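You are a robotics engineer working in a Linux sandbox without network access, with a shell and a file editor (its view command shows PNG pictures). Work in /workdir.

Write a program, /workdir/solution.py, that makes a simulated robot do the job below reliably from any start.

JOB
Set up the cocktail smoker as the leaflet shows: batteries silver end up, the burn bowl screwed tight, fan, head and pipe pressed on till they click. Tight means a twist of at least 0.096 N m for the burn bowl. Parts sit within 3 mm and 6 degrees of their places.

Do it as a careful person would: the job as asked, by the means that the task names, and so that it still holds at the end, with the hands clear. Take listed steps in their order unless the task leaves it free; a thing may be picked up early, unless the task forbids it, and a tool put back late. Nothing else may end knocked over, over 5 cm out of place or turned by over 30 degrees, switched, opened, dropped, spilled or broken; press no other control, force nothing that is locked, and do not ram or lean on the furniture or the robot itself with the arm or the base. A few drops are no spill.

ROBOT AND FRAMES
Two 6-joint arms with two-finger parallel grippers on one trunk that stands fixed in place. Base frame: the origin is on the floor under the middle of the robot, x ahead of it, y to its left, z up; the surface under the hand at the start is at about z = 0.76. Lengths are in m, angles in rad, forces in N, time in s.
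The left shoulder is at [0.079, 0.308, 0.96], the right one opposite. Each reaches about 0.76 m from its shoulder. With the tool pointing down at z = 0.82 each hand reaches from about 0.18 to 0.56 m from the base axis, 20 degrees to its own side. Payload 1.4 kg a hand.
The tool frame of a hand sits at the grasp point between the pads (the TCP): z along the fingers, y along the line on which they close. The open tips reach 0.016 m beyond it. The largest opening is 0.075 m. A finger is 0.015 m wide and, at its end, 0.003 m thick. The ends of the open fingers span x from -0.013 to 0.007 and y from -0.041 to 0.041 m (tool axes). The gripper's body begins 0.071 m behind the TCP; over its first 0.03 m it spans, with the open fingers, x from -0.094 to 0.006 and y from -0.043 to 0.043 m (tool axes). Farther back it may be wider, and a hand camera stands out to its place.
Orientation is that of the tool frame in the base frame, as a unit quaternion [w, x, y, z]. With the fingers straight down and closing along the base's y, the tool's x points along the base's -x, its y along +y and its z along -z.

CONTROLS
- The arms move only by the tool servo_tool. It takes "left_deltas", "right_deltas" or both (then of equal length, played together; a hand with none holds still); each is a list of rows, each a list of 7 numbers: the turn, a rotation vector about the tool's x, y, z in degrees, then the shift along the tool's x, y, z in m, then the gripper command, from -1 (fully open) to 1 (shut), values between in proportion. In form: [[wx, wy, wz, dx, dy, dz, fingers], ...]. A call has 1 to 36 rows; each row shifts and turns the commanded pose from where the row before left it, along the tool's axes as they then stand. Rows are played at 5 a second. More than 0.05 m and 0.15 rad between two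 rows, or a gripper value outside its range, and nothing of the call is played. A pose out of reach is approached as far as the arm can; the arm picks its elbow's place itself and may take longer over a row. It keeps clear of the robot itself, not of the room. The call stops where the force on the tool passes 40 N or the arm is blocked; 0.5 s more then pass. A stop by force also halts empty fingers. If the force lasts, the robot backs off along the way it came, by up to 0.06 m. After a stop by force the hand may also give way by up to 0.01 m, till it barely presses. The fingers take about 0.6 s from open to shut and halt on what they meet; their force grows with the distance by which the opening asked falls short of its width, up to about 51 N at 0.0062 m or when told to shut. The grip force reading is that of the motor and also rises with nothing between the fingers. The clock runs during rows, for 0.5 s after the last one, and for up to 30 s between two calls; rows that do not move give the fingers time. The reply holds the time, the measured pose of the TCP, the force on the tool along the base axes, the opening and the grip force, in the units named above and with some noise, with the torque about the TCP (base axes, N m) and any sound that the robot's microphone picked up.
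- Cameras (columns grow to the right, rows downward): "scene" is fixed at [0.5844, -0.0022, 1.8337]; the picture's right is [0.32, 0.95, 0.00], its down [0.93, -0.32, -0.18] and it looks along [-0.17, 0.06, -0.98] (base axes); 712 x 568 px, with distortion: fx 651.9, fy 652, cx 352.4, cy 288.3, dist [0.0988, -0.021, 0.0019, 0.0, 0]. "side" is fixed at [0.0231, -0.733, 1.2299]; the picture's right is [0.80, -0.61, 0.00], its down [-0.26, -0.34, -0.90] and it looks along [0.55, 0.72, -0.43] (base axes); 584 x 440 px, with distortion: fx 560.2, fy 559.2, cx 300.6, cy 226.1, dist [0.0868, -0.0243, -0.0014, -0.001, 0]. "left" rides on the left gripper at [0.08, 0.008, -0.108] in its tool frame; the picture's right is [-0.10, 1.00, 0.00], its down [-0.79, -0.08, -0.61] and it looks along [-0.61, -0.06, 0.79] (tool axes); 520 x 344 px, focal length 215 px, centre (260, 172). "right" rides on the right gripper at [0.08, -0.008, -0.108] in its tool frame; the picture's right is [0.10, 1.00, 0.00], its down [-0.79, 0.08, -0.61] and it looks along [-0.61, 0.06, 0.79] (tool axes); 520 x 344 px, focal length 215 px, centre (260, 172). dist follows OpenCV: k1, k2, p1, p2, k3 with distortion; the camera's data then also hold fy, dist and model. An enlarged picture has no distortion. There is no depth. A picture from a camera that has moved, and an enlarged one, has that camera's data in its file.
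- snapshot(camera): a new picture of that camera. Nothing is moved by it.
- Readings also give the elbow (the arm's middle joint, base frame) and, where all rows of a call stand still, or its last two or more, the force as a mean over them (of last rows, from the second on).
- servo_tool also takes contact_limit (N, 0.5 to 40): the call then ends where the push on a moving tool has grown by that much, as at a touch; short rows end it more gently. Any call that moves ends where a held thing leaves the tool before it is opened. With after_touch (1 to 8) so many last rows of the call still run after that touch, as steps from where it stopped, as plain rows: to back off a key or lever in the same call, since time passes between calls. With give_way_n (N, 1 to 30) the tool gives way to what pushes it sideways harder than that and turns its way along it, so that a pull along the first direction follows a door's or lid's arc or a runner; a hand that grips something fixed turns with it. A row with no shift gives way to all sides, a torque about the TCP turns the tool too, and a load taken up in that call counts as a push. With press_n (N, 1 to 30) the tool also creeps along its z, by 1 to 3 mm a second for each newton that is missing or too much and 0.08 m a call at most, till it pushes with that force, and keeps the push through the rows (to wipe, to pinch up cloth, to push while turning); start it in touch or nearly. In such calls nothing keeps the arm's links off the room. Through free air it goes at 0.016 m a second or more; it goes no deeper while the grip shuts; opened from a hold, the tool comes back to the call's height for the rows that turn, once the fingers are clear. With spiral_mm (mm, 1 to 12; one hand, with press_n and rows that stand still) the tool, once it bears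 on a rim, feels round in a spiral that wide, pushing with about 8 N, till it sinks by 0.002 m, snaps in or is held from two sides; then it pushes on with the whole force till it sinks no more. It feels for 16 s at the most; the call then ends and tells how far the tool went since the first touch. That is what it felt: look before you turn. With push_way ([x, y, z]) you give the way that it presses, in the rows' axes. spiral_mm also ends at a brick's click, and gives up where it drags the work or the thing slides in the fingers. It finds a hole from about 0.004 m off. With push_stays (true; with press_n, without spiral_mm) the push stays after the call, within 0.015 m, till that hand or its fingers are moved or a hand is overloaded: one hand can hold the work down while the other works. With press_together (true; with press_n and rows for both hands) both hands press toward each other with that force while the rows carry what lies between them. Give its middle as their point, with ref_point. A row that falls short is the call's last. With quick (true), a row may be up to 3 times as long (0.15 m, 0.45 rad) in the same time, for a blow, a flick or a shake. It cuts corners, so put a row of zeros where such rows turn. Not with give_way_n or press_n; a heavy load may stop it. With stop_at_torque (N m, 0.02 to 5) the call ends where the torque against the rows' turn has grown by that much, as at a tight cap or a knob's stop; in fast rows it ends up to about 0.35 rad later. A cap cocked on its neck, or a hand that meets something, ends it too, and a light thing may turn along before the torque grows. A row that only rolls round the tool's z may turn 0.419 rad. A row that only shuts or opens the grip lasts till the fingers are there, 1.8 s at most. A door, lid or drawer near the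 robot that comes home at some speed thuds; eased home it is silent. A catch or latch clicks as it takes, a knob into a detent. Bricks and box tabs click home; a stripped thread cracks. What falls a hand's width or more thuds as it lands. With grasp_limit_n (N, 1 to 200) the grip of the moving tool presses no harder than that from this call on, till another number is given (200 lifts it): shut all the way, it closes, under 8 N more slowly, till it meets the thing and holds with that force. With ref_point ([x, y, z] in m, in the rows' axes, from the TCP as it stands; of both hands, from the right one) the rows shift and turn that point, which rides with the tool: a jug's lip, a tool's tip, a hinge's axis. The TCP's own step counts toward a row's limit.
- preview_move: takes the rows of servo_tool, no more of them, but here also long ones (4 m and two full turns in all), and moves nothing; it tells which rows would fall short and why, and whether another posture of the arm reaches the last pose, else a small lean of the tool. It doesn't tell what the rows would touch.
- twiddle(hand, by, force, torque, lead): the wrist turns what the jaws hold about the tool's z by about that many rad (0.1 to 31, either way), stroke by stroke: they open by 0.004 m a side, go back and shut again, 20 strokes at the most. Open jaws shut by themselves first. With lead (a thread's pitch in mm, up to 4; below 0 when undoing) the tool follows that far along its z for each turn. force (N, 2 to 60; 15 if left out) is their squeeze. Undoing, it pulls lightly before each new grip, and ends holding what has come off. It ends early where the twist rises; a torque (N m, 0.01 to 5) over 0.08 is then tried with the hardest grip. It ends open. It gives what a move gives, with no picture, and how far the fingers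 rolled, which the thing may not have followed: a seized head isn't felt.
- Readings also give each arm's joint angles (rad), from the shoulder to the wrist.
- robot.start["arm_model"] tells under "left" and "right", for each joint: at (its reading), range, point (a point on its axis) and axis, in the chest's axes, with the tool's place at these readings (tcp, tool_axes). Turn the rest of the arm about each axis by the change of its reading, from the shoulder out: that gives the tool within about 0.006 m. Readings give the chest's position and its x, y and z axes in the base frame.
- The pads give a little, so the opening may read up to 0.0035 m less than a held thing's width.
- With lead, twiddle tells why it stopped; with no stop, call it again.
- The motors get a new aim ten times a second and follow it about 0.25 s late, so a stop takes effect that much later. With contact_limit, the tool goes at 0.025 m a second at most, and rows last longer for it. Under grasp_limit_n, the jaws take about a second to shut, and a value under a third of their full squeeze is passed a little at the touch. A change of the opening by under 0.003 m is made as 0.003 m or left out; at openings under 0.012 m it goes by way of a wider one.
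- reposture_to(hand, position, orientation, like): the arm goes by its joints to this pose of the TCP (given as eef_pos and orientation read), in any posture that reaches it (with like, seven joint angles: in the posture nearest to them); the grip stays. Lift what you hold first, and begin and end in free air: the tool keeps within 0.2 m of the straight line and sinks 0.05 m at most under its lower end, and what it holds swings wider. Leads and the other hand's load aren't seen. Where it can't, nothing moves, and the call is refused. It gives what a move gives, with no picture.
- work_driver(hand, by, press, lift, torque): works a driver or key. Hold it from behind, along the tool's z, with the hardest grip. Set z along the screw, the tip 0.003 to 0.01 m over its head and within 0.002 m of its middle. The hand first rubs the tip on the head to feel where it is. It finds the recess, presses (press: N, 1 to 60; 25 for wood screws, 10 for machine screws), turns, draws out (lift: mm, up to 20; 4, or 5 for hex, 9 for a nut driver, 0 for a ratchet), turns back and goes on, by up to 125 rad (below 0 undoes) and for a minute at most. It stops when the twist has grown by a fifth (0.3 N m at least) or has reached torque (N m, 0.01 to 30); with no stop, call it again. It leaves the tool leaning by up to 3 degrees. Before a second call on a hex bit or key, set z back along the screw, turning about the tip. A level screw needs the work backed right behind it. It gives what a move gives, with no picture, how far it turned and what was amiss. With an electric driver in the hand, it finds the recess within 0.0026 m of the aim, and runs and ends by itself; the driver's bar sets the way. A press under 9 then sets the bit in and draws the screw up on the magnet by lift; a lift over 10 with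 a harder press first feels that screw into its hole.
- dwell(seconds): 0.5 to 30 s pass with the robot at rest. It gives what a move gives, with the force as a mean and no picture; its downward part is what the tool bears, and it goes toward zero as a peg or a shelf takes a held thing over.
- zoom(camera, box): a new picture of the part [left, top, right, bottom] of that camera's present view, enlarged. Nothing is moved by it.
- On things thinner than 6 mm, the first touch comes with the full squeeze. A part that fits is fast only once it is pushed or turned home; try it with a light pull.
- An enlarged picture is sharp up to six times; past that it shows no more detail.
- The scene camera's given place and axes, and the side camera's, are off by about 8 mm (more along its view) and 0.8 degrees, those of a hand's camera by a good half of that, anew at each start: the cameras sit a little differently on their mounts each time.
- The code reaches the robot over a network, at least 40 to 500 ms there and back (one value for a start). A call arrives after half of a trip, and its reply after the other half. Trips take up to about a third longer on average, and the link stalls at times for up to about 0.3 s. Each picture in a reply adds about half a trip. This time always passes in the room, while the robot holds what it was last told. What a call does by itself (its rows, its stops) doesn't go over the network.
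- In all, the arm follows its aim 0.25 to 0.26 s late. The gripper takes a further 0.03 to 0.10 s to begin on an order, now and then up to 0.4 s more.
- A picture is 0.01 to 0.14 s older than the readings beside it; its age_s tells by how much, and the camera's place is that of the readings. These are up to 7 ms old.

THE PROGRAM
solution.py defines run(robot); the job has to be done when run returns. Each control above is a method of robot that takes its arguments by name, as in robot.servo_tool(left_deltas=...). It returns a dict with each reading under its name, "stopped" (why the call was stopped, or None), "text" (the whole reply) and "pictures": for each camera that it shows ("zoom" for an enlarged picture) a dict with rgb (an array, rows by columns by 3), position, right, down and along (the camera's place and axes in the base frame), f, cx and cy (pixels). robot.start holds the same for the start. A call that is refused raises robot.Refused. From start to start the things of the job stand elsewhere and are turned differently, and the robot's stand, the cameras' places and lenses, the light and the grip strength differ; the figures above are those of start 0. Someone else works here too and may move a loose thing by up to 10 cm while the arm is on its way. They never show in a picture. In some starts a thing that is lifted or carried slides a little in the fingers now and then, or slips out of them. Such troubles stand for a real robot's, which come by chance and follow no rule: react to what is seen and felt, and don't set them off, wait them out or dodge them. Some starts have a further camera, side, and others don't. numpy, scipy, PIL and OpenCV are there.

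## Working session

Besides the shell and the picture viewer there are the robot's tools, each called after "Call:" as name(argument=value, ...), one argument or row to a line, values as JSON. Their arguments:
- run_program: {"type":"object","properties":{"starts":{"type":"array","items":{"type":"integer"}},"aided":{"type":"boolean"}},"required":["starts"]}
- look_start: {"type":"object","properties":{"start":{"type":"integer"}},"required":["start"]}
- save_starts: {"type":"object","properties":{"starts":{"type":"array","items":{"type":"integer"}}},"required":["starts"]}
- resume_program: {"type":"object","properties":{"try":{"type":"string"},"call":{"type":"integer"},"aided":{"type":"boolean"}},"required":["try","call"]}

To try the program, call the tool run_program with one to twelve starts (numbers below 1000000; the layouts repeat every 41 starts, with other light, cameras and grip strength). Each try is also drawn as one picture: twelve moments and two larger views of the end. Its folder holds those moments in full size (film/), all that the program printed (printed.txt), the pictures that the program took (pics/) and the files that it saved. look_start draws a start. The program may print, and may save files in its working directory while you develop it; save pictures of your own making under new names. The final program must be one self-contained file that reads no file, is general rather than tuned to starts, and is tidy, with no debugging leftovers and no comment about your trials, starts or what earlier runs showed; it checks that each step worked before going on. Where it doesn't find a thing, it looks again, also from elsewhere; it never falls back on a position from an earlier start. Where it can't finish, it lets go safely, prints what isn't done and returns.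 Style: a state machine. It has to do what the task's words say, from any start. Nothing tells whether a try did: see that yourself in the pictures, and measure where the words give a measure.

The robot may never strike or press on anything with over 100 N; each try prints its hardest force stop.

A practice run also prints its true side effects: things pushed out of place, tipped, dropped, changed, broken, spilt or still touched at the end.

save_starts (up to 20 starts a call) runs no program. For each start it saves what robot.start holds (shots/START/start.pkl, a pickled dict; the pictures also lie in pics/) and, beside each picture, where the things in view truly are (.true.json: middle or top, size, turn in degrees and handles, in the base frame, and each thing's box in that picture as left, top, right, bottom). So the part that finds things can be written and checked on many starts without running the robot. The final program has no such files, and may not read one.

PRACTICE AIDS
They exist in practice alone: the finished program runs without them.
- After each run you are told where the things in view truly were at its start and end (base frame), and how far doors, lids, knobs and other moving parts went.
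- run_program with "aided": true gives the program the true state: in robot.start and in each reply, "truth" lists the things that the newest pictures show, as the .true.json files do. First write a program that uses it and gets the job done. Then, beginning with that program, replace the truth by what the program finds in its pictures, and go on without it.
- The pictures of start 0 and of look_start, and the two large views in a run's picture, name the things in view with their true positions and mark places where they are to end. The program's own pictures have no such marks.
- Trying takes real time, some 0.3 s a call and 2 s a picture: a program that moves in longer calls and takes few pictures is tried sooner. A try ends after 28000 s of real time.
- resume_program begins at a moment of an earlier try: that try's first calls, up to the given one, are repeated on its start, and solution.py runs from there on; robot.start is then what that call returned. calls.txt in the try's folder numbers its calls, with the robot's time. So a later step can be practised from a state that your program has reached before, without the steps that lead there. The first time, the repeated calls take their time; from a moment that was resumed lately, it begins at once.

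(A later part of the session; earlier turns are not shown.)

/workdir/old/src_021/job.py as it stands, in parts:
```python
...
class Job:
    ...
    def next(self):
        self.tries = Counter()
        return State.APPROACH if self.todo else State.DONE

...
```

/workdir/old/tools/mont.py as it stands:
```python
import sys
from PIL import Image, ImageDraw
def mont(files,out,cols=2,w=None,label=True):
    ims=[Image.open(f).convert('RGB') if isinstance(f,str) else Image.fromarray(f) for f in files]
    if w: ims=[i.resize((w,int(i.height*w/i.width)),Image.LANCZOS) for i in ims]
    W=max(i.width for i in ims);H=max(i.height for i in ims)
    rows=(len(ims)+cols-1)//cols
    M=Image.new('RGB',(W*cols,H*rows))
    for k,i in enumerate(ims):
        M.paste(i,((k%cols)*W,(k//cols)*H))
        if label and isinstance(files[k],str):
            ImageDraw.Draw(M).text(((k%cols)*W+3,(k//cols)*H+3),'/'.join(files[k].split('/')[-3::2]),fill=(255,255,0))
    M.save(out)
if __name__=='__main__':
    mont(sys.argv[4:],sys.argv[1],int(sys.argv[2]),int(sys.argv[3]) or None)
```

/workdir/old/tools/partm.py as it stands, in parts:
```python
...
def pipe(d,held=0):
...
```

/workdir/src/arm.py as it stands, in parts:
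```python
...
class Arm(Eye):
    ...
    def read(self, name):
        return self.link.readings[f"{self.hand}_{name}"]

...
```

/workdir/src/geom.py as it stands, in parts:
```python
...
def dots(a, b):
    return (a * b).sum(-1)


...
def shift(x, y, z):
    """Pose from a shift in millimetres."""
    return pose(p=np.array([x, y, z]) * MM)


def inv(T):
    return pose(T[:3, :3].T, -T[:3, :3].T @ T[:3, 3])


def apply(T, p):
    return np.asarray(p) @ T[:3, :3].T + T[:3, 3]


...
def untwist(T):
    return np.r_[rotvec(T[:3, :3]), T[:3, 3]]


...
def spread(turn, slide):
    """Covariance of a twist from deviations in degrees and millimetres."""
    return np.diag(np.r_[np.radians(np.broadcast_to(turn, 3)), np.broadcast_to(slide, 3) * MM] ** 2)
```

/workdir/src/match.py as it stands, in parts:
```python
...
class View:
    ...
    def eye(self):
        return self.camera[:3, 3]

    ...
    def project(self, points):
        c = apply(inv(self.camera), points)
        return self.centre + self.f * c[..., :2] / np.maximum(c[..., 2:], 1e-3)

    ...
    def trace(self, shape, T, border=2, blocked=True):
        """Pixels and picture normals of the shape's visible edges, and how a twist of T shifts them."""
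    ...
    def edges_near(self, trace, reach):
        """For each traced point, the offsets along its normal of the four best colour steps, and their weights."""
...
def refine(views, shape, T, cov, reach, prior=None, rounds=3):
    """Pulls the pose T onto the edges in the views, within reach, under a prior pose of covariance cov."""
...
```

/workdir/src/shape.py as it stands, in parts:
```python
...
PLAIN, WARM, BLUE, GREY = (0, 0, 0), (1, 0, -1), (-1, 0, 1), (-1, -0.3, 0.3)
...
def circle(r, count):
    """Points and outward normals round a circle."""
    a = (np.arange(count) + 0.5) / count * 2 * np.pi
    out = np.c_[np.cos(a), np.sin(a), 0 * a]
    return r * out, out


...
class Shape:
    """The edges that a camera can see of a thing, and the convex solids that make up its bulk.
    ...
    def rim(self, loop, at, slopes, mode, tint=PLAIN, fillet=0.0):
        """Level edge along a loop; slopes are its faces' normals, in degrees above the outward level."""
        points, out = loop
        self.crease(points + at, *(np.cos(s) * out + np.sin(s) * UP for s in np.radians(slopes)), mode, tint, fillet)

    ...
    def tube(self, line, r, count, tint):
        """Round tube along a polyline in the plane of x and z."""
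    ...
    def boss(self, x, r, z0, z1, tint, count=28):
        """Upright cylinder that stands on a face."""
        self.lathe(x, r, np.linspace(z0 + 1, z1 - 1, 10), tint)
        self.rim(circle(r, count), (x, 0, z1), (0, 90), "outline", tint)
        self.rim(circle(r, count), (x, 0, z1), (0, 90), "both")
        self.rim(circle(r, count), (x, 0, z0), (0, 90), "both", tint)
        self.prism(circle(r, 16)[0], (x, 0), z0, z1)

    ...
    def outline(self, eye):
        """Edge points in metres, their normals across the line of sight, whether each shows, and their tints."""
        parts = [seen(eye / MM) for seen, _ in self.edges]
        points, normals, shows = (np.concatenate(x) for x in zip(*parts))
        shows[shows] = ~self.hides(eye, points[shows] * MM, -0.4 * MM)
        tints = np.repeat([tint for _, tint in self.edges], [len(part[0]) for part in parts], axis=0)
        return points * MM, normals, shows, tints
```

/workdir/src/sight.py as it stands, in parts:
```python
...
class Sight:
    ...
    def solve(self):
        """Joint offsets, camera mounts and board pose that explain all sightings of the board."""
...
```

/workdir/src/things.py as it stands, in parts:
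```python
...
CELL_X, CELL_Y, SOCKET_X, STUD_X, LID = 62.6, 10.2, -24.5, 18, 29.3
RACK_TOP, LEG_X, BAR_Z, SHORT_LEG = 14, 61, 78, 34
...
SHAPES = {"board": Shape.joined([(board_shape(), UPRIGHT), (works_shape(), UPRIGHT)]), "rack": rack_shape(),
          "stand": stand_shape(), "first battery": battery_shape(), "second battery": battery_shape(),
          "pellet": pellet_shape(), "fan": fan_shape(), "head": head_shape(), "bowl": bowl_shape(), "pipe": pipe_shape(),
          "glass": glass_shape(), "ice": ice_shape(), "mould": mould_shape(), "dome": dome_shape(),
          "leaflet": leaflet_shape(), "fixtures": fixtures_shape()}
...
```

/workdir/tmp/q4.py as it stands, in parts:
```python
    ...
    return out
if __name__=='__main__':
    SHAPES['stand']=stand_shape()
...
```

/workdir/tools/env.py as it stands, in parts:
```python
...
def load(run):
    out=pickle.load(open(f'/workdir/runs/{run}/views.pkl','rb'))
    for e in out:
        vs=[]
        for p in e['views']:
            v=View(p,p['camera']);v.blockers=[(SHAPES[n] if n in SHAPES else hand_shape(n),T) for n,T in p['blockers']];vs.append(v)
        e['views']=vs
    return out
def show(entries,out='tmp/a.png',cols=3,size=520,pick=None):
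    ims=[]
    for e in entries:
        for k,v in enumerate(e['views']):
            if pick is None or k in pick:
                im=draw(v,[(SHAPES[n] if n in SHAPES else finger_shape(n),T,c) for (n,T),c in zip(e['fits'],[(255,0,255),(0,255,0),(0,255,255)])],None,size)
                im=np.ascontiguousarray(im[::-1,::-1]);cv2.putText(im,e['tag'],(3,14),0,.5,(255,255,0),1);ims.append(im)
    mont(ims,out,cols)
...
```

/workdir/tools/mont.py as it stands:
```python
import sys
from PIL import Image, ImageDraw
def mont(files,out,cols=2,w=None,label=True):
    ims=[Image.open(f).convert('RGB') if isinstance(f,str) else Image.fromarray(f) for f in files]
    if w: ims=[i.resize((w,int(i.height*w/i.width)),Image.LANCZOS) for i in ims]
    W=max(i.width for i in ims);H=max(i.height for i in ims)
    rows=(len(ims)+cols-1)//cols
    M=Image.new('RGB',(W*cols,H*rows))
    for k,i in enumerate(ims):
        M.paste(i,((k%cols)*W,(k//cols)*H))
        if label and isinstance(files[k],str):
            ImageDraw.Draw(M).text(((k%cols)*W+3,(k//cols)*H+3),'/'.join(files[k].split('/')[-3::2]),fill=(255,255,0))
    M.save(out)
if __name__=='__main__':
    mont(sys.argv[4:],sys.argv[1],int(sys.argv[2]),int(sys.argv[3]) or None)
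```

```bash
cd /workdir && cat > tmp/r1.py <<'E'
exec(open('/workdir/tools/env.py').read())
import glob
def fmt(x): return '[%.1f %.1f %.1f | %.1f %.1f %.1f]'%(*np.degrees(x[:3]),*(x[3:]*1e3))
port=Shape();port.boss(0,12,110,130,WARM);port.rim(circle(7.2, 20), (0, 0, 130), (135, 90), "any")
sock=Shape();sock.boss(SOCKET_X, 9, LID, 44.8, WARM)
for run in sorted(glob.glob('runs/0[23]*/views.pkl')):
    run=run.split('/')[1]
    try: es=[e for e in load(run) if e['tag'] in('pipe align','pipe insert','pipe check')]
    except Exception as x: continue
    if not es: continue
    print(run)
    for e in es[1:4]:
        P=e['fits'][0][1]
        bl={next((n for n,x in SHAPES.items() if x is s),None):T for s,T in e['views'][0].blockers}
        if 'dome' not in bl: continue
        G=bl['head']@shift(SOCKET_X-LEG_X,0,LID)
        out=e['tag'][5:]+' '+fmt(untwist(inv(G)@P))
        for v in e['views']:
            f=refine([v],SHAPES['pipe'],P,spread(2,4),.003,rounds=5)
            f0=refine([v],SHAPES['pipe'],P,spread(.0001,.0001),.001,rounds=1)
            out+='  | %.2f->%.2f '%(f0.support,f.support)+fmt(untwist(inv(P)@f.pose))
            for s,T in((port,bl['dome']),(sock,bl['head'])):
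                f=refine([v],s,T,spread(.01,3),.003,rounds=5)
                out+=' (%.2f %d %s)'%(f.support,f.count,(untwist(inv(T)@f.pose)[3:]*1e3).round(1))
        print('  ',out)
E
python tmp/r1.py
```

```text
022_start3
   align [2.3 -0.3 -0.1 | -5.1 -2.0 21.2]  | 0.65->0.71 [0.6 -0.9 -1.0 | 1.0 1.4 -2.3] (0.00 0 [0. 0. 0.]) (0.00 0 [0. 0. 0.])  | 0.71->0.69 [1.8 0.7 -0.2 | 1.6 -0.3 0.6] (0.00 0 [0. 0. 0.]) (0.00 0 [0. 0. 0.])
   align [-0.1 -1.5 1.5 | 0.9 -7.8 32.3]  | 0.80->0.81 [0.6 -0.7 -0.6 | 0.5 1.0 -0.3] (0.00 0 [0. 0. 0.]) (0.00 0 [0. 0. 0.])  | 0.60->0.65 [0.3 0.2 -0.6 | -1.1 -0.1 -0.1] (0.00 0 [0. 0. 0.]) (0.00 0 [0. 0. 0.])
   align [0.3 -0.3 -0.6 | 0.4 -0.3 21.3]  | 0.81->0.85 [0.4 -0.3 -0.3 | 0.3 0.6 -0.2] (0.00 0 [0. 0. 0.]) (0.00 0 [0. 0. 0.])  | 0.54->0.56 [-0.6 -1.0 -0.1 | -0.6 -0.1 0.7] (0.00 0 [0. 0. 0.]) (0.00 0 [0. 0. 0.])
025_start4
   align [-0.8 -0.7 -0.3 | 2.0 -0.8 22.0]  | 0.67->0.76 [0.4 -0.9 -0.1 | 2.5 1.4 -1.2] (0.00 0 [0. 0. 0.]) (0.00 0 [0. 0. 0.])  | 0.70->0.73 [0.4 0.3 0.9 | -5.2 5.4 -1.1] (0.00 0 [0. 0. 0.]) (0.00 0 [0. 0. 0.])
   align [0.3 -0.2 -0.2 | 1.3 0.9 23.8]  | 0.69->0.80 [-0.7 0.6 1.0 | 0.9 -0.6 -0.5] (0.00 0 [0. 0. 0.]) (0.00 0 [0. 0. 0.])  | 0.71->0.75 [0.4 0.3 1.0 | -5.7 5.9 -1.3] (0.00 0 [0. 0. 0.]) (0.00 0 [0. 0. 0.])
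   align [0.2 0.2 0.0 | -0.9 0.1 21.7]  | 0.67->0.81 [0.4 -0.6 0.3 | 1.8 0.8 -0.4] (0.00 0 [0. 0. 0.]) (0.00 0 [0. 0. 0.])  | 0.72->0.78 [0.2 0.3 1.1 | -5.9 5.9 -1.5] (0.00 0 [0. 0. 0.]) (0.00 0 [0. 0. 0.])
025_start5
   align [0.3 0.1 -0.3 | 1.3 -0.0 23.8]  | 0.72->0.85 [-0.0 -1.1 -0.0 | 1.9 1.2 -1.4] (0.00 0 [0. 0. 0.]) (0.00 0 [0. 0. 0.])  | 0.60->0.71 [-0.2 0.0 1.1 | -5.2 6.4 -0.9] (0.00 0 [0. 0. 0.]) (0.00 0 [0. 0. 0.])
   align [-0.3 -0.0 -0.1 | -0.6 0.1 19.6]  | 0.73->0.83 [0.5 -1.3 -0.4 | 2.1 1.8 -1.5] (0.00 0 [0. 0. 0.]) (0.00 0 [0. 0. 0.])  | 0.65->0.73 [-0.2 -0.0 1.1 | -5.0 6.2 -0.9] (0.00 0 [0. 0. 0.]) (0.00 0 [0. 0. 0.])
   check [-1.3 -1.4 1.0 | -0.5 -0.3 -4.5]  | 0.80->0.82 [1.5 -0.1 -0.0 | 1.3 2.0 0.2] (0.00 0 [0. 0. 0.]) (0.00 0 [0. 0. 0.])  | 0.60->0.65 [-1.1 -0.6 0.1 | -0.8 1.0 -1.2] (0.00 0 [0. 0. 0.]) (0.00 0 [0. 0. 0.])
026_start7
   align [-1.3 0.9 0.2 | 0.9 -1.6 20.4]  | 0.65->0.77 [0.2 -0.2 0.5 | 2.0 0.6 -0.4] (0.00 0 [0. 0. 0.]) (0.00 0 [0. 0. 0.])  | 0.64->0.72 [0.5 0.4 0.7 | -6.6 6.8 -1.2] (0.00 0 [0. 0. 0.]) (0.00 0 [0. 0. 0.])
   align [-0.0 0.5 0.2 | -0.0 0.1 23.0]  | 0.70->0.79 [0.5 -1.0 -0.2 | 2.6 1.4 -0.7] (0.00 0 [0. 0. 0.]) (0.00 0 [0. 0. 0.])  | 0.64->0.74 [0.5 0.1 0.6 | -6.8 7.3 -1.3] (0.00 0 [0. 0. 0.]) (0.00 0 [0. 0. 0.])
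   check [0.1 -1.2 -0.3 | -0.5 1.1 -4.1]  | 0.73->0.79 [1.3 -1.1 -0.4 | 1.8 2.0 -0.3] (0.00 0 [0. 0. 0.]) (0.00 0 [0. 0. 0.])  | 0.83->0.87 [0.2 0.3 0.1 | -2.1 2.1 -0.4] (0.00 0 [0. 0. 0.]) (0.00 0 [0. 0. 0.])
026_start8
   align [-0.5 -0.1 0.0 | 1.1 -0.6 22.8]  | 0.68->0.76 [0.4 0.5 -0.0 | 2.1 1.6 -1.6] (0.00 0 [0. 0. 0.]) (0.00 0 [0. 0. 0.])  | 0.68->0.75 [-1.3 0.1 0.5 | -3.3 0.5 -1.0] (0.00 0 [0. 0. 0.]) (0.00 0 [0. 0. 0.])
   align [-0.7 0.5 0.3 | 1.1 -1.8 22.1]  | 0.65->0.75 [0.8 -0.2 -0.3 | 1.8 1.7 -0.9] (0.00 0 [0. 0. 0.]) (0.00 0 [0. 0. 0.])  | 0.66->0.72 [-0.5 -0.8 0.1 | -2.5 0.7 0.2] (0.00 0 [0. 0. 0.]) (0.00 0 [0. 0. 0.])
   align [-0.2 0.5 -0.0 | -0.9 -0.2 22.4]  | 0.64->0.76 [2.1 -0.6 -1.0 | 2.3 3.0 -0.3] (0.00 0 [0. 0. 0.]) (0.00 0 [0. 0. 0.])  | 0.70->0.74 [-0.5 -1.5 0.2 | -2.9 1.0 0.5] (0.00 0 [0. 0. 0.]) (0.00 0 [0. 0. 0.])
028_start6
   align [0.7 0.6 0.3 | -2.6 2.4 20.8]  | 0.39->0.60 [-3.1 -0.1 -0.1 | 3.5 -1.3 -3.8] (0.00 0 [0. 0. 0.]) (0.00 0 [0. 0. 0.])  | 0.72->0.76 [1.0 0.7 0.4 | -3.2 3.2 -0.2] (0.00 0 [0. 0. 0.]) (0.00 0 [0. 0. 0.])
   align [0.5 0.5 1.5 | -4.4 3.1 21.1]  | 0.50->0.64 [-1.5 -1.4 0.9 | -3.8 -1.6 0.7] (0.00 0 [0. 0. 0.]) (0.00 0 [0. 0. 0.])  | 0.77->0.82 [0.4 0.2 -0.1 | -3.1 3.6 -0.9] (0.00 0 [0. 0. 0.]) (0.00 0 [0. 0. 0.])
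   align [0.7 0.1 -0.3 | -0.1 0.2 22.9]  | 0.45->0.70 [-2.6 -2.0 1.4 | -3.2 -2.7 2.6] (0.00 0 [0. 0. 0.]) (0.00 0 [0. 0. 0.])  | 0.74->0.83 [-0.1 0.3 0.2 | -3.5 3.1 -1.0] (0.00 0 [0. 0. 0.]) (0.00 0 [0. 0. 0.])
031_start10
   align [30.0 -5.4 -1.5 | 6.2 37.1 49.3]  | 0.76->0.88 [-0.0 0.2 0.3 | 0.2 0.3 -3.3] (0.00 0 [0. 0. 0.]) (0.00 0 [0. 0. 0.])  | 0.70->0.77 [-0.2 -0.6 0.3 | -3.9 2.9 -1.8] (0.00 0 [0. 0. 0.]) (0.00 0 [0. 0. 0.])
031_start11
   align [0.1 -0.3 -0.8 | 2.0 -0.5 23.3]  | 0.72->0.81 [0.2 -1.5 -0.5 | -2.4 0.0 0.5] (0.00 0 [0. 0. 0.]) (0.00 0 [0. 0. 0.])  | 0.69->0.80 [0.2 0.0 0.3 | -5.8 5.6 -1.2] (0.00 0 [0. 0. 0.]) (0.00 0 [0. 0. 0.])
   align [-0.3 0.1 -0.2 | -0.3 -0.2 21.4]  | 0.71->0.76 [0.7 -1.5 -0.6 | -1.3 0.5 0.8] (0.00 0 [0. 0. 0.]) (0.00 0 [0. 0. 0.])  | 0.71->0.81 [0.6 0.3 0.4 | -6.1 6.1 -1.1] (0.00 0 [0. 0. 0.]) (0.00 0 [0. 0. 0.])
   check [-0.5 -0.3 0.5 | 0.1 -0.8 -2.2]  | 0.77->0.81 [0.2 -0.4 -0.2 | -3.0 -0.8 1.6] (0.00 0 [0. 0. 0.]) (0.00 0 [0. 0. 0.])  | 0.84->0.87 [0.2 -0.1 -0.4 | -1.0 1.7 -0.5] (0.00 0 [0. 0. 0.]) (0.00 0 [0. 0. 0.])
031_start5
   align [0.3 0.1 -0.4 | 2.6 -0.4 22.1]  | 0.81->0.86 [0.9 -1.6 -1.5 | 2.1 2.8 -1.8] (0.00 0 [0. 0. 0.]) (0.00 0 [0. 0. 0.])  | 0.59->0.73 [-0.2 -0.4 0.1 | -2.8 7.3 -1.2] (0.00 0 [0. 0. 0.]) (0.00 0 [0. 0. 0.])
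   align [0.0 -0.1 -0.2 | 0.2 0.0 21.6]  | 0.78->0.90 [1.2 -2.7 -2.2 | 0.2 2.2 -0.6] (0.00 0 [0. 0. 0.]) (0.00 0 [0. 0. 0.])  | 0.58->0.73 [-0.0 -0.1 0.5 | -3.3 7.8 -1.2] (0.00 0 [0. 0. 0.]) (0.00 0 [0. 0. 0.])
   check [0.5 -0.5 0.6 | 0.2 0.8 -2.9]  | 0.79->0.82 [1.0 -0.2 -0.2 | 1.9 2.4 -1.3] (0.00 0 [0. 0. 0.]) (0.00 0 [0. 0. 0.])  | 0.71->0.73 [-0.7 0.4 0.1 | -0.7 0.4 -0.6] (0.00 0 [0. 0. 0.]) (0.00 0 [0. 0. 0.])
032_start10
   align [0.7 -0.2 -0.7 | 3.3 0.9 21.4]  | 0.79->0.86 [0.3 -1.5 -0.6 | 0.5 0.9 -1.0] (0.00 0 [0. 0. 0.]) (0.00 0 [0. 0. 0.])  | 0.63->0.73 [-0.3 -0.1 -0.0 | -5.3 5.6 -1.4] (0.00 0 [0. 0. 0.]) (0.00 0 [0. 0. 0.])
   align [-0.2 0.1 0.1 | -0.2 -0.6 22.1]  | 0.83->0.87 [0.6 -1.7 -0.9 | -0.0 1.0 -0.3] (0.00 0 [0. 0. 0.]) (0.00 0 [0. 0. 0.])  | 0.58->0.71 [0.0 -0.1 -0.3 | -4.5 5.3 -1.2] (0.00 0 [0. 0. 0.]) (0.00 0 [0. 0. 0.])
   check [0.4 -0.2 -0.3 | -0.6 0.9 -2.1]  | 0.81->0.87 [-0.4 -0.9 -0.4 | 1.7 0.8 -2.2] (0.00 0 [0. 0. 0.]) (0.00 0 [0. 0. 0.])  | 0.78->0.85 [0.2 0.2 -0.4 | -3.1 3.8 -1.0] (0.00 0 [0. 0. 0.]) (0.00 0 [0. 0. 0.])
033_start12
   align [-1.3 1.1 0.5 | 1.8 -1.6 23.3]  | 0.67->0.75 [0.3 -0.2 0.1 | 1.8 1.3 -1.5] (0.00 0 [0. 0. 0.]) (0.00 0 [0. 0. 0.])  | 0.74->0.79 [0.1 0.3 0.3 | -6.6 4.4 -1.0] (0.00 0 [0. 0. 0.]) (0.00 0 [0. 0. 0.])
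   align [0.2 -0.0 0.0 | -0.6 -0.1 22.2]  | 0.73->0.80 [0.1 -0.2 -0.1 | 2.0 1.3 -1.8] (0.00 0 [0. 0. 0.]) (0.00 0 [0. 0. 0.])  | 0.69->0.79 [-0.2 0.5 0.5 | -6.6 3.8 -1.2] (0.00 0 [0. 0. 0.]) (0.00 0 [0. 0. 0.])
   insert [-0.7 -0.2 0.3 | -0.0 0.2 11.6]  | 0.76->0.78 [1.1 -1.1 -1.0 | 1.0 1.9 -0.7] (0.00 0 [0. 0. 0.]) (0.00 0 [0. 0. 0.])  | 0.80->0.88 [-0.3 0.1 0.0 | -0.3 -0.0 0.1] (0.00 0 [0. 0. 0.]) (0.00 0 [0. 0. 0.])
033_start14
   align [-1.6 0.9 0.3 | 1.2 -1.5 23.1]  | 0.62->0.77 [1.4 -0.5 -0.1 | 2.4 2.2 -0.1] (0.00 0 [0. 0. 0.]) (0.00 0 [0. 0. 0.])  | 0.53->0.67 [-1.0 -1.0 -0.4 | -1.3 1.8 0.1] (0.00 0 [0. 0. 0.]) (0.00 0 [0. 0. 0.])
   align [0.4 0.0 -0.3 | 0.0 1.1 24.2]  | 0.64->0.74 [1.0 -0.5 -0.1 | 2.3 2.0 -0.6] (0.00 0 [0. 0. 0.]) (0.00 0 [0. 0. 0.])  | 0.55->0.73 [-1.0 -1.2 0.6 | -6.2 6.6 -1.2] (0.00 0 [0. 0. 0.]) (0.00 0 [0. 0. 0.])
   align [-0.3 0.1 -0.1 | -0.8 -0.4 21.7]  | 0.64->0.78 [1.5 -0.5 -0.3 | 2.4 2.3 -0.1] (0.00 0 [0. 0. 0.]) (0.00 0 [0. 0. 0.])  | 0.56->0.65 [-0.7 -1.1 -0.1 | -2.3 2.8 0.1] (0.00 0 [0. 0. 0.]) (0.00 0 [0. 0. 0.])
033_start15
   align [-0.1 -0.1 -0.4 | 2.2 -0.4 22.6]  | 0.64->0.75 [0.0 -0.6 -0.9 | 1.5 1.6 -2.1] (0.00 0 [0. 0. 0.]) (0.00 0 [0. 0. 0.])  | 0.61->0.79 [0.1 -0.2 -0.3 | -5.7 9.4 -1.3] (0.00 0 [0. 0. 0.]) (0.00 0 [0. 0. 0.])
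   align [0.6 -0.6 -2.1 | 1.2 0.7 23.2]  | 0.54->0.76 [0.2 -0.7 0.7 | 0.6 2.1 -2.4] (0.00 0 [0. 0. 0.]) (0.00 0 [0. 0. 0.])  | 0.63->0.71 [-0.7 0.3 0.8 | -3.2 3.2 -0.6] (0.00 0 [0. 0. 0.]) (0.00 0 [0. 0. 0.])
   align [-0.2 -0.2 -0.3 | 0.8 -0.1 22.0]  | 0.54->0.77 [0.1 -0.3 1.1 | 0.3 1.8 -2.1] (0.00 0 [0. 0. 0.]) (0.00 0 [0. 0. 0.])  | 0.65->0.74 [-0.2 0.4 1.7 | -6.5 8.0 -1.1] (0.00 0 [0. 0. 0.]) (0.00 0 [0. 0. 0.])
034_start13
   align [-2.7 -0.7 0.2 | 6.0 -3.4 43.7]  | 0.67->0.70 [-0.2 -0.2 -0.5 | 1.5 1.6 -0.4] (0.00 0 [0. 0. 0.]) (0.00 0 [0. 0. 0.])  | 0.23->0.27 [-0.7 -0.7 0.9 | 1.7 -3.3 3.5] (0.00 0 [0. 0. 0.]) (0.00 0 [0. 0. 0.])
   align [-0.5 0.5 1.1 | -1.6 -4.2 22.4]  | 0.65->0.70 [-0.7 -0.3 -0.6 | 2.3 2.1 -1.0] (0.00 0 [0. 0. 0.]) (0.00 0 [0. 0. 0.])  | 0.39->0.50 [-1.8 -1.1 1.1 | 0.8 -2.6 0.7] (0.00 0 [0. 0. 0.]) (0.00 0 [0. 0. 0.])
   align [-0.7 0.4 1.1 | -1.4 -4.4 22.4]  | 0.64->0.71 [-0.9 -0.1 -0.5 | 2.0 1.8 -1.0] (0.00 0 [0. 0. 0.]) (0.00 0 [0. 0. 0.])  | 0.41->0.50 [-1.3 -1.3 -0.2 | -1.1 0.7 -3.8] (0.00 0 [0. 0. 0.]) (0.00 0 [0. 0. 0.])
034_start16
   align [-0.6 0.0 -0.3 | 2.1 -1.6 22.8]  | 0.67->0.77 [1.4 -1.3 -1.2 | 2.8 3.4 -1.3] (0.00 0 [0. 0. 0.]) (0.00 0 [0. 0. 0.])  | 0.70->0.82 [-0.1 -1.1 0.3 | -6.4 2.1 -0.8] (0.00 0 [0. 0. 0.]) (0.00 0 [0. 0. 0.])
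   align [0.1 0.6 0.0 | -1.0 -0.0 21.0]  | 0.65->0.78 [1.6 -2.0 -1.8 | 3.7 4.4 -1.8] (0.00 0 [0. 0. 0.]) (0.00 0 [0. 0. 0.])  | 0.70->0.76 [0.0 0.8 0.1 | -1.7 0.4 -1.7] (0.00 0 [0. 0. 0.]) (0.00 0 [0. 0. 0.])
   check [0.2 0.1 0.7 | -1.0 -0.6 -1.9]  | 0.78->0.82 [0.0 -0.9 -0.8 | 1.8 1.6 -1.4] (0.00 0 [0. 0. 0.]) (0.00 0 [0. 0. 0.])  | 0.83->0.88 [0.1 0.2 0.2 | -4.2 1.4 -1.3] (0.00 0 [0. 0. 0.]) (0.00 0 [0. 0. 0.])
034_start17
   align [-2.5 -0.5 1.7 | -3.7 -3.0 43.8]  | 0.67->0.72 [0.6 0.3 -0.9 | 3.0 4.3 -0.5] (0.00 0 [0. 0. 0.]) (0.00 0 [0. 0. 0.])  | 0.42->0.51 [-1.2 -1.5 -1.2 | 1.5 -0.6 0.3] (0.00 0 [0. 0. 0.]) (0.00 0 [0. 0. 0.])
   align [-3.2 1.7 1.9 | -0.2 -4.1 19.7]  | 0.65->0.69 [0.8 0.2 -0.4 | 1.5 2.5 -0.3] (0.00 0 [0. 0. 0.]) (0.00 0 [0. 0. 0.])  | 0.44->0.55 [-1.5 -0.5 -0.7 | 0.1 -0.3 -1.0] (0.00 0 [0. 0. 0.]) (0.00 0 [0. 0. 0.])
   align [-3.3 1.7 2.0 | -0.3 -4.3 19.7]  | 0.65->0.68 [0.8 0.1 -0.4 | 1.3 2.2 -0.2] (0.00 0 [0. 0. 0.]) (0.00 0 [0. 0. 0.])  | 0.43->0.57 [-0.5 -0.1 -0.8 | -0.3 1.1 -1.2] (0.00 0 [0. 0. 0.]) (0.00 0 [0. 0. 0.])
035_start13
   align [0.3 0.1 0.2 | 0.6 0.4 24.9]  | 0.67->0.72 [0.2 -0.9 -0.4 | 2.1 2.2 0.0] (0.00 0 [0. 0. 0.]) (0.00 0 [0. 0. 0.])  | 0.68->0.84 [1.2 0.7 -1.5 | -1.3 4.1 -1.2] (0.00 0 [0. 0. 0.]) (0.00 0 [0. 0. 0.])
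   insert [0.9 0.6 -0.2 | -1.2 2.2 14.3]  | 0.69->0.72 [-1.1 0.4 -0.6 | 1.5 1.7 -0.9] (0.00 0 [0. 0. 0.]) (0.00 0 [0. 0. 0.])  | 0.65->0.86 [0.9 0.4 -1.1 | -0.6 2.5 -0.1] (0.00 0 [0. 0. 0.]) (0.00 0 [0. 0. 0.])
   align [0.8 0.7 -0.2 | -2.4 2.4 25.6]  | 0.67->0.72 [0.3 -0.9 -0.5 | 2.3 2.5 -0.0] (0.00 0 [0. 0. 0.]) (0.00 0 [0. 0. 0.])  | 0.73->0.87 [1.7 1.1 -1.3 | -1.3 3.8 -0.1] (0.00 0 [0. 0. 0.]) (0.00 0 [0. 0. 0.])
035_start19
   align [-0.5 0.6 0.2 | -0.1 -1.0 21.3]  | 0.64->0.76 [1.7 -0.4 -1.2 | 2.7 3.7 -1.5] (0.00 0 [0. 0. 0.]) (0.00 0 [0. 0. 0.])  | 0.72->0.87 [-0.3 -1.2 0.3 | -5.1 1.7 -1.2] (0.00 0 [0. 0. 0.]) (0.00 0 [0. 0. 0.])
   align [0.1 -0.1 0.0 | -0.6 0.6 24.0]  | 0.69->0.77 [1.3 -1.1 -2.1 | 2.6 3.9 -2.1] (0.00 0 [0. 0. 0.]) (0.00 0 [0. 0. 0.])  | 0.74->0.87 [-0.2 -0.6 0.4 | -5.3 1.7 -0.8] (0.00 0 [0. 0. 0.]) (0.00 0 [0. 0. 0.])
   check [-0.0 0.2 0.6 | -0.6 -0.2 -1.7]  | 0.73->0.79 [0.7 -1.0 -0.6 | 1.6 2.1 -0.9] (0.00 0 [0. 0. 0.]) (0.00 0 [0. 0. 0.])  | 0.75->0.84 [-0.3 -0.0 0.4 | -5.1 1.3 -1.8] (0.00 0 [0. 0. 0.]) (0.00 0 [0. 0. 0.])
```

```bash
cd /workdir && cat src/shape.py | sed -n 1,215p; nproc
```

```text
# ---------------------------------------------------------------- edge models, built in millimetres

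PLAIN, WARM, BLUE, GREY = (0, 0, 0), (1, 0, -1), (-1, 0, 1), (-1, -0.3, 0.3)
GOLD, LIGHT, SHADE = (0.4, 0.6, -1), (1, 0.5, -0.5), (-1, -0.8, -0.6)


def circle(r, count):
    """Points and outward normals round a circle."""
    a = (np.arange(count) + 0.5) / count * 2 * np.pi
    out = np.c_[np.cos(a), np.sin(a), 0 * a]
    return r * out, out


def oblong(a, b, corner, count):
    """Points and outward normals round a rectangle of half sides a, b; count per side and per corner."""
    points, normals = [], []
    for k, (u, v, n) in enumerate([(a, b, count[1]), (b, a, count[0])] * 2):
        along = ((np.arange(n) + 0.5) / n * 2 - 1) * (v - corner)
        arc = circle(1, 4 * count[2])[1][:count[2]]
        at = np.vstack([np.c_[np.full(n, u), along, np.zeros(n)], [u - corner, v - corner, 0] + corner * arc])
        points.append(at @ rz(k * np.pi / 2).T)
        normals.append(np.vstack([np.tile([1.0, 0, 0], (n, 1)), arc]) @ rz(k * np.pi / 2).T)
    return np.vstack(points), np.vstack(normals)


def corners(*values):
    return np.array(list(product(*values)), float)


def hull(points):
    """Face planes, in metres, of the convex solid round points in millimetres."""
    return np.unique(np.round(ConvexHull(np.asarray(points) * MM).equations, 6), axis=0)


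class Shape:
    """The edges that a camera can see of a thing, and the convex solids that make up its bulk.

    An edge's tint is the mix of log red, green and blue that is higher on its inner side than on its outer.
    """

    def __init__(self):
        self.edges, self.opaque, self.bulk, self.members = [], [], [], [self]

    def crease(self, points, outer, inner, mode, tint=PLAIN, fillet=0.0):
        """Edge between two faces. It counts where "any" face shows, "both" do, or one alone ("outline")."""
        outer, inner = (np.broadcast_to(unit(face), points.shape) for face in (outer, inner))
        tangent, middle = unit(np.cross(outer, inner)), outer + inner
        core = points - fillet * middle / (1 + dots(outer, inner))[:, None]

        def seen(eye):
            ray = unit(eye - points)
            a, b = dots(outer, ray), dots(inner, ray)
            normal, outline = unit(np.cross(tangent, ray)), a * b < 0
            normal *= np.sign(dots(normal, np.where(outline[:, None], middle, outer - inner)))[:, None]
            shows = {"any": np.maximum(a, b) > 0.03, "both": np.minimum(a, b) > 0.05, "outline": outline}[mode]
            return core + fillet * np.where(outline[:, None], normal, unit(middle)), normal, shows

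        self.edges.append((seen, tint))

    def rim(self, loop, at, slopes, mode, tint=PLAIN, fillet=0.0):
        """Level edge along a loop; slopes are its faces' normals, in degrees above the outward level."""
        points, out = loop
        self.crease(points + at, *(np.cos(s) * out + np.sin(s) * UP for s in np.radians(slopes)), mode, tint, fillet)

    def uprights(self, x, a, b, heights, tint, fillet=0.0):
        for sx, sy in product((1, -1), repeat=2):
            self.crease(corners([x + sx * a], [sy * b], heights), [sx, 0, 0], [0, sy, 0], "outline", tint, fillet)

    def wire(self, points, tangent, outward, tint=PLAIN):
        """Edge that is always part of the outline."""
        def seen(eye):
            normal = unit(np.cross(tangent, eye - points))
            return points, normal * np.sign(normal @ outward)[:, None], np.ones(len(points), bool)

        self.edges.append((seen, tint))

    def lathe(self, x, r, z, tint=PLAIN, slope=0.0):
        """Outline of a turned surface about the upright at x, with radii r at heights z."""
        r, z, slope = (np.tile(v, 2) for v in np.broadcast_arrays(r, z, slope))
        side = np.repeat([1, -1], len(z) // 2)

        def seen(eye):
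            c = (r - np.tan(slope) * (eye[2] - z)) / max(np.hypot(eye[0] - x, eye[1]), 1e-9)
            a = np.arctan2(eye[1], eye[0] - x) + side * np.arccos(np.clip(c, -1, 1))
            normal = np.c_[np.cos(a) * np.cos(slope), np.sin(a) * np.cos(slope), np.sin(slope)]
            return np.c_[x + r * np.cos(a), r * np.sin(a), z], normal, np.abs(c) < 0.97

        self.edges.append((seen, tint))

    def tube(self, line, r, count, tint):
        """Round tube along a polyline in the plane of x and z."""
        for a, b in zip(line, line[1:]):
            ring = circle(r, 8)[0] @ [[0, 1, 0], np.cross(unit(b - a), [0, 1, 0]), UP]
            self.solid(np.vstack([a + ring, b + ring]))
        length = np.r_[0, np.cumsum(np.linalg.norm(np.diff(line, axis=0), axis=1))]
        centre = np.array([np.interp(np.linspace(1, length[-1] - 1, count), length, v) for v in line.T]).T
        centre, tangent = np.tile(centre, (2, 1)), np.tile(unit(np.gradient(centre, axis=0)), (2, 1))
        side = np.repeat([1, -1], count)[:, None]

        def seen(eye):
            ray = eye - centre
            across = ray - tangent * dots(ray, tangent)[:, None]
            c = np.minimum(r / np.linalg.norm(across, axis=1), 1)[:, None]
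            normal = unit(across) * c + unit(np.cross(tangent, across)) * side * np.sqrt(1 - c * c)
            return centre + r * normal, normal, np.abs(dots(unit(ray), tangent)) < 0.93

        self.edges.append((seen, tint))

    def ball(self, centre, r, count):
        def seen(eye):
            w = unit(eye - centre)
            u = unit(np.cross(w, [0.3, 0.5, 0.1]))
            c = r / np.linalg.norm(eye - centre)
            normal = circle(1, count)[0] @ [u, np.cross(w, u), w] * np.sqrt(1 - c * c) + c * w
            return centre + r * normal, normal, np.ones(count, bool)

        self.edges.append((seen, PLAIN))
        self.solid(centre + r * np.vstack([circle(np.cos(a), 12)[0] + np.sin(a) * UP for a in np.linspace(-1.4, 1.4, 7)]))

    def solid(self, points, clear=False):
        """Convex bulk round the points; it hides what lies behind it unless it is clear."""
        self.bulk.append(np.asarray(points, float))
        if not clear:
            self.opaque.append(hull(points))

    def prism(self, points, at, z0, z1, clear=False):
        self.solid(np.vstack([points + [*at, z0], points + [*at, z1]]), clear)

    def plate(self, a, b, corner, height, fillet, count):
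        """Wooden plate with round corners."""
        loop = oblong(a, b, corner, count)
        self.rim(loop, (0, 0, height), (0, 90), "outline", WARM, fillet)
        self.rim(loop, (0, 0, 0), (0, -90), "outline", WARM, fillet)
        self.prism(oblong(a - 1, b - 1, corner, (2, 2, 2))[0], (0, 0), 2, height - 1.5)

    def boss(self, x, r, z0, z1, tint, count=28):
        """Upright cylinder that stands on a face."""
        self.lathe(x, r, np.linspace(z0 + 1, z1 - 1, 10), tint)
        self.rim(circle(r, count), (x, 0, z1), (0, 90), "outline", tint)
        self.rim(circle(r, count), (x, 0, z1), (0, 90), "both")
        self.rim(circle(r, count), (x, 0, z0), (0, 90), "both", tint)
        self.prism(circle(r, 16)[0], (x, 0), z0, z1)

    def socket(self, x, r, z0, z1):
        """Wooden sleeve that stands on a plate."""
        self.lathe(x, r, np.arange(z0 + 2, z1, 2.5))
        self.rim(circle(r, 24), (x, 0, z1), (0, 90), "any")
        self.rim(circle(r - 3, 20), (x, 0, z1), (180, 90), "any")
        self.rim(circle(r, 24), (x, 0, z0), (0, 90), "both")
        self.prism(circle(r, 12)[0], (x, 0), z0, z1)

    @staticmethod
    def joined(members):
        """One shape made of several, each given with its pose."""
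        whole = Shape()
        for shape, T in members:
            at = pose(T[:3, :3], T[:3, 3] / MM)

            def carry(seen, at=at):
                def carried(eye):
                    points, normals, shows = seen(apply(inv(at), eye))
                    return apply(at, points), normals @ at[:3, :3].T, shows
                return carried

            whole.edges += [(carry(seen), tint) for seen, tint in shape.edges]
            whole.opaque += [planes @ inv(T) for planes in shape.opaque]
            whole.bulk += [apply(at, points) for points in shape.bulk]
            whole.members.append(shape)
        return whole

    @cached_property
    def points(self):
        """Corners of the bulk in metres."""
        return np.vstack(self.bulk) * MM

    @cached_property
    def box(self):
        return np.array([self.points.min(0), self.points.max(0)])

    @cached_property
    def middle(self):
        return self.box.mean(0)

    @cached_property
    def hulls(self):
        return [hull(points) for points in self.bulk]

    def distance(self, points, most):
        """How near the points come to the bulk, up to most."""
        points = points[np.maximum(self.box[0] - points, points - self.box[1]).max(1) < most]
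        if len(points):
            most = min(most, *((points @ planes[:, :3].T + planes[:, 3]).max(1).min() for planes in self.hulls))
        return most

    def hides(self, eye, points, margin):
        """Which of the points lie behind a solid, other than one that houses the eye."""
        hidden = np.zeros(len(points), bool)
        for planes in self.opaque:
            start = planes[:, :3] @ eye + planes[:, 3] - margin
            if start.max() < 0.015:
                continue
            rate = (points - eye) @ planes[:, :3].T
            t = -start / np.where(np.abs(rate) < 1e-12, 1e-12, rate)
            hidden |= np.where(rate < 0, t, 0).max(1) < np.where(rate >= 0, t, 1).min(1).clip(None, 1)
        return hidden

    def outline(self, eye):
        """Edge points in metres, their normals across the line of sight, whether each shows, and their tints."""
        parts = [seen(eye / MM) for seen, _ in self.edges]
        points, normals, shows = (np.concatenate(x) for x in zip(*parts))
        shows[shows] = ~self.hides(eye, points[shows] * MM, -0.4 * MM)
        tints = np.repeat([tint for _, tint in self.edges], [len(part[0]) for part in parts], axis=0)
        return points * MM, normals, shows, tints
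2
```

```bash
cd /workdir && cat > tmp/r2.py <<'E'
exec(open('/workdir/tools/env.py').read())
import glob
def fmt(x): return '[%.1f %.1f %.1f | %.1f %.1f %.1f]'%(*np.degrees(x[:3]),*(x[3:]*1e3))
def mk(p):
    L,B,S,R,r=p
    s = Shape()
    a = np.linspace(0, np.pi / 2, 7)
    bend = np.c_[L - R + R * np.cos(a), 0 * a, B - R + R * np.sin(a)]
    s.tube(np.vstack([[L, 0, 0], bend, bend[::-1] * [-1, 1, 1], [-L, 0, S]]), r, 80, WARM)
    for x, z in ((L, 0), (-L, S)):
        s.rim(circle(r, 20), (x, 0, z), (0, -90), "outline", WARM, 1.0)
    return s
if not os.path.exists('tmp/pipe.pkl'):
    raw=[]
    for run in sorted(glob.glob('runs/0[23]*/views.pkl')):
        if '034_start13' in run or '034_start17' in run: continue
        es=[e for e in pickle.load(open(run,'rb')) if e['tag'] in('pipe align','pipe insert','pipe check','dome check')]
        for e in es: e['run']=run.split('/')[1]
        al=[e for e in es if e['tag']=='pipe align']
        raw+=al[1:3]+[e for e in es if e['tag']=='pipe check'][-1:]+[e for e in es if e['tag']=='pipe insert'][:1]+[e for e in es if e['tag']=='dome check'][-1:]
    os.makedirs('runs/_pipe',exist_ok=True);pickle.dump(raw,open('runs/_pipe/views.pkl','wb'));open('tmp/pipe.pkl','w')
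E_=[e for e in load('_pipe') if len(e['views'])==2 and 'pipe' in e['tag']]
if __name__=='__main__':
  p=np.array([60,77,34,20,4.9])
  for it in range(5):
    s=mk(p);ds=[mk(p+.1*d) for d in np.eye(5)]
    H=np.zeros((5,5));g=np.zeros(5);sup=[]
    for e in E_:
        f=refine(e['views'],s,e.get('T',e['fits'][0][1]),spread(2,4),.003 if it==0 else .0015,rounds=5 if it==0 else 3);e['T']=T=f.pose;sup.append(f.support)
        rows=[];rhs=[]
        for k,v in enumerate(e['views']):
            t=v.trace(s,T);eye=apply(inv(T),v.eye)
            P0,N0,_,_=s.outline(eye);px=v.project(apply(T,P0))
            idx=np.linalg.norm(px[None]-t.pixels[:,None],axis=2).argmin(1)
            D=np.array([dots(v.project(apply(T,d.outline(eye)[0]))[idx]-t.pixels,t.normals)/.1 for d in ds]).T
            o,w=v.edges_near(t,6);j=(w*np.exp(-.5*(o/3)**2)).argmax(1);i=np.arange(len(j));o=o[i,j];w=np.sqrt(w[i,j]*np.exp(-.5*(o/2.5)**2))/1.0
            A=np.zeros((len(o),17));A[:,:5]=D;A[:,5+6*k:11+6*k]=t.slopes
            rows.append(A*w[:,None]);rhs.append(o*w)
        W=np.diag(1/np.sqrt(np.diag(spread(.3,.7))))*6
        rows.append(np.c_[np.zeros((6,5)),W,-W]);rhs.append(np.zeros(6))
        A=np.vstack(rows);b=np.concatenate(rhs);N=A.T@A;r=A.T@b
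        K=N[:5,5:]@np.linalg.inv(N[5:,5:]);H+=N[:5,:5]-K@N[5:,:5];g+=r[:5]-K@r[5:]
    print(p,np.mean(sup),np.sqrt(np.diag(np.linalg.inv(H))),flush=True)
    p=p+np.linalg.solve(H,g)
E
time python tmp/r2.py
```

```text
[60.  77.  34.  20.   4.9] 0.7166883662314187 [0.02 0.08 0.11 0.08 0.01]
[60.06 76.23 32.19 19.52  4.79] 0.7417420430115911 [0.02 0.08 0.1  0.08 0.01]
[60.09 75.85 30.83 19.06  4.72] 0.7593112899124261 [0.02 0.07 0.1  0.08 0.01]
[60.12 75.56 30.   18.54  4.69] 0.7717570090286276 [0.02 0.08 0.1  0.08 0.01]
[60.19 75.39 29.66 18.15  4.67] 0.7735989482835018 [0.02 0.07 0.1  0.09 0.01]
real	0m13.748s
user	0m12.545s
sys	0m1.265s
```

```bash
cd /workdir && sed -i 's/p=np.array(\[60,77,34,20,4.9\])/p=np.array([60.1,75,29.3,17.5,4.65])/; s/for it in range(5)/for it in range(14)/' tmp/r2.py && cat >> tmp/r2.py <<'E'
  for e in E_:
    bl={next((n for n,x in SHAPES.items() if x is q),None):T for q,T in e['views'][0].blockers}
    G=bl['head']@shift(SOCKET_X-p[0],0,LID);P=e['T']
    out=e['run']+' '+e['tag'][5:]+' '+fmt(untwist(inv(G)@P))
    for v in e['views']:
        f=refine([v],s,P,spread(2,4),.003,rounds=5);f0=refine([v],s,P,spread(.0001,.0001),.001,rounds=1)
        out+='  | %.2f->%.2f '%(f0.support,f.support)+fmt(untwist(inv(P)@f.pose))
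    print(out)
  SHAPES['pipe']=s
  for e in E_: e['fits']=[('pipe',e['T'])]
  show([E_[k] for k in (-5,-2,-8)],cols=2,size=900)
E
time python tmp/r2.py
```

```text
[60.1  75.   29.3  17.5   4.65] 0.7562072130039467 [0.02 0.07 0.1  0.09 0.02]Traceback (most recent call last):
  File "/workdir/tmp/r2.py", line 36, in <module>
    o,w=v.edges_near(t,6);j=(w*np.exp(-.5*(o/3)**2)).argmax(1);i=np.arange(len(j));o=o[i,j];w=np.sqrt(w[i,j]*np.exp(-.5*(o/2.5)**2))/1.0
        ~~~~~~~~~~~~^^^^^
  File "match.py", line 72, in edges_near
  File "match.py", line 44, in colours
    p=p+np.linalg.solve(H,g)
               ~~~~~~~~^^^^^
ValueError: cannot reshape array of size 0 into shape (0,newaxis,2)

real	0m4.469s
user	0m4.487s
sys	0m0.156s
```

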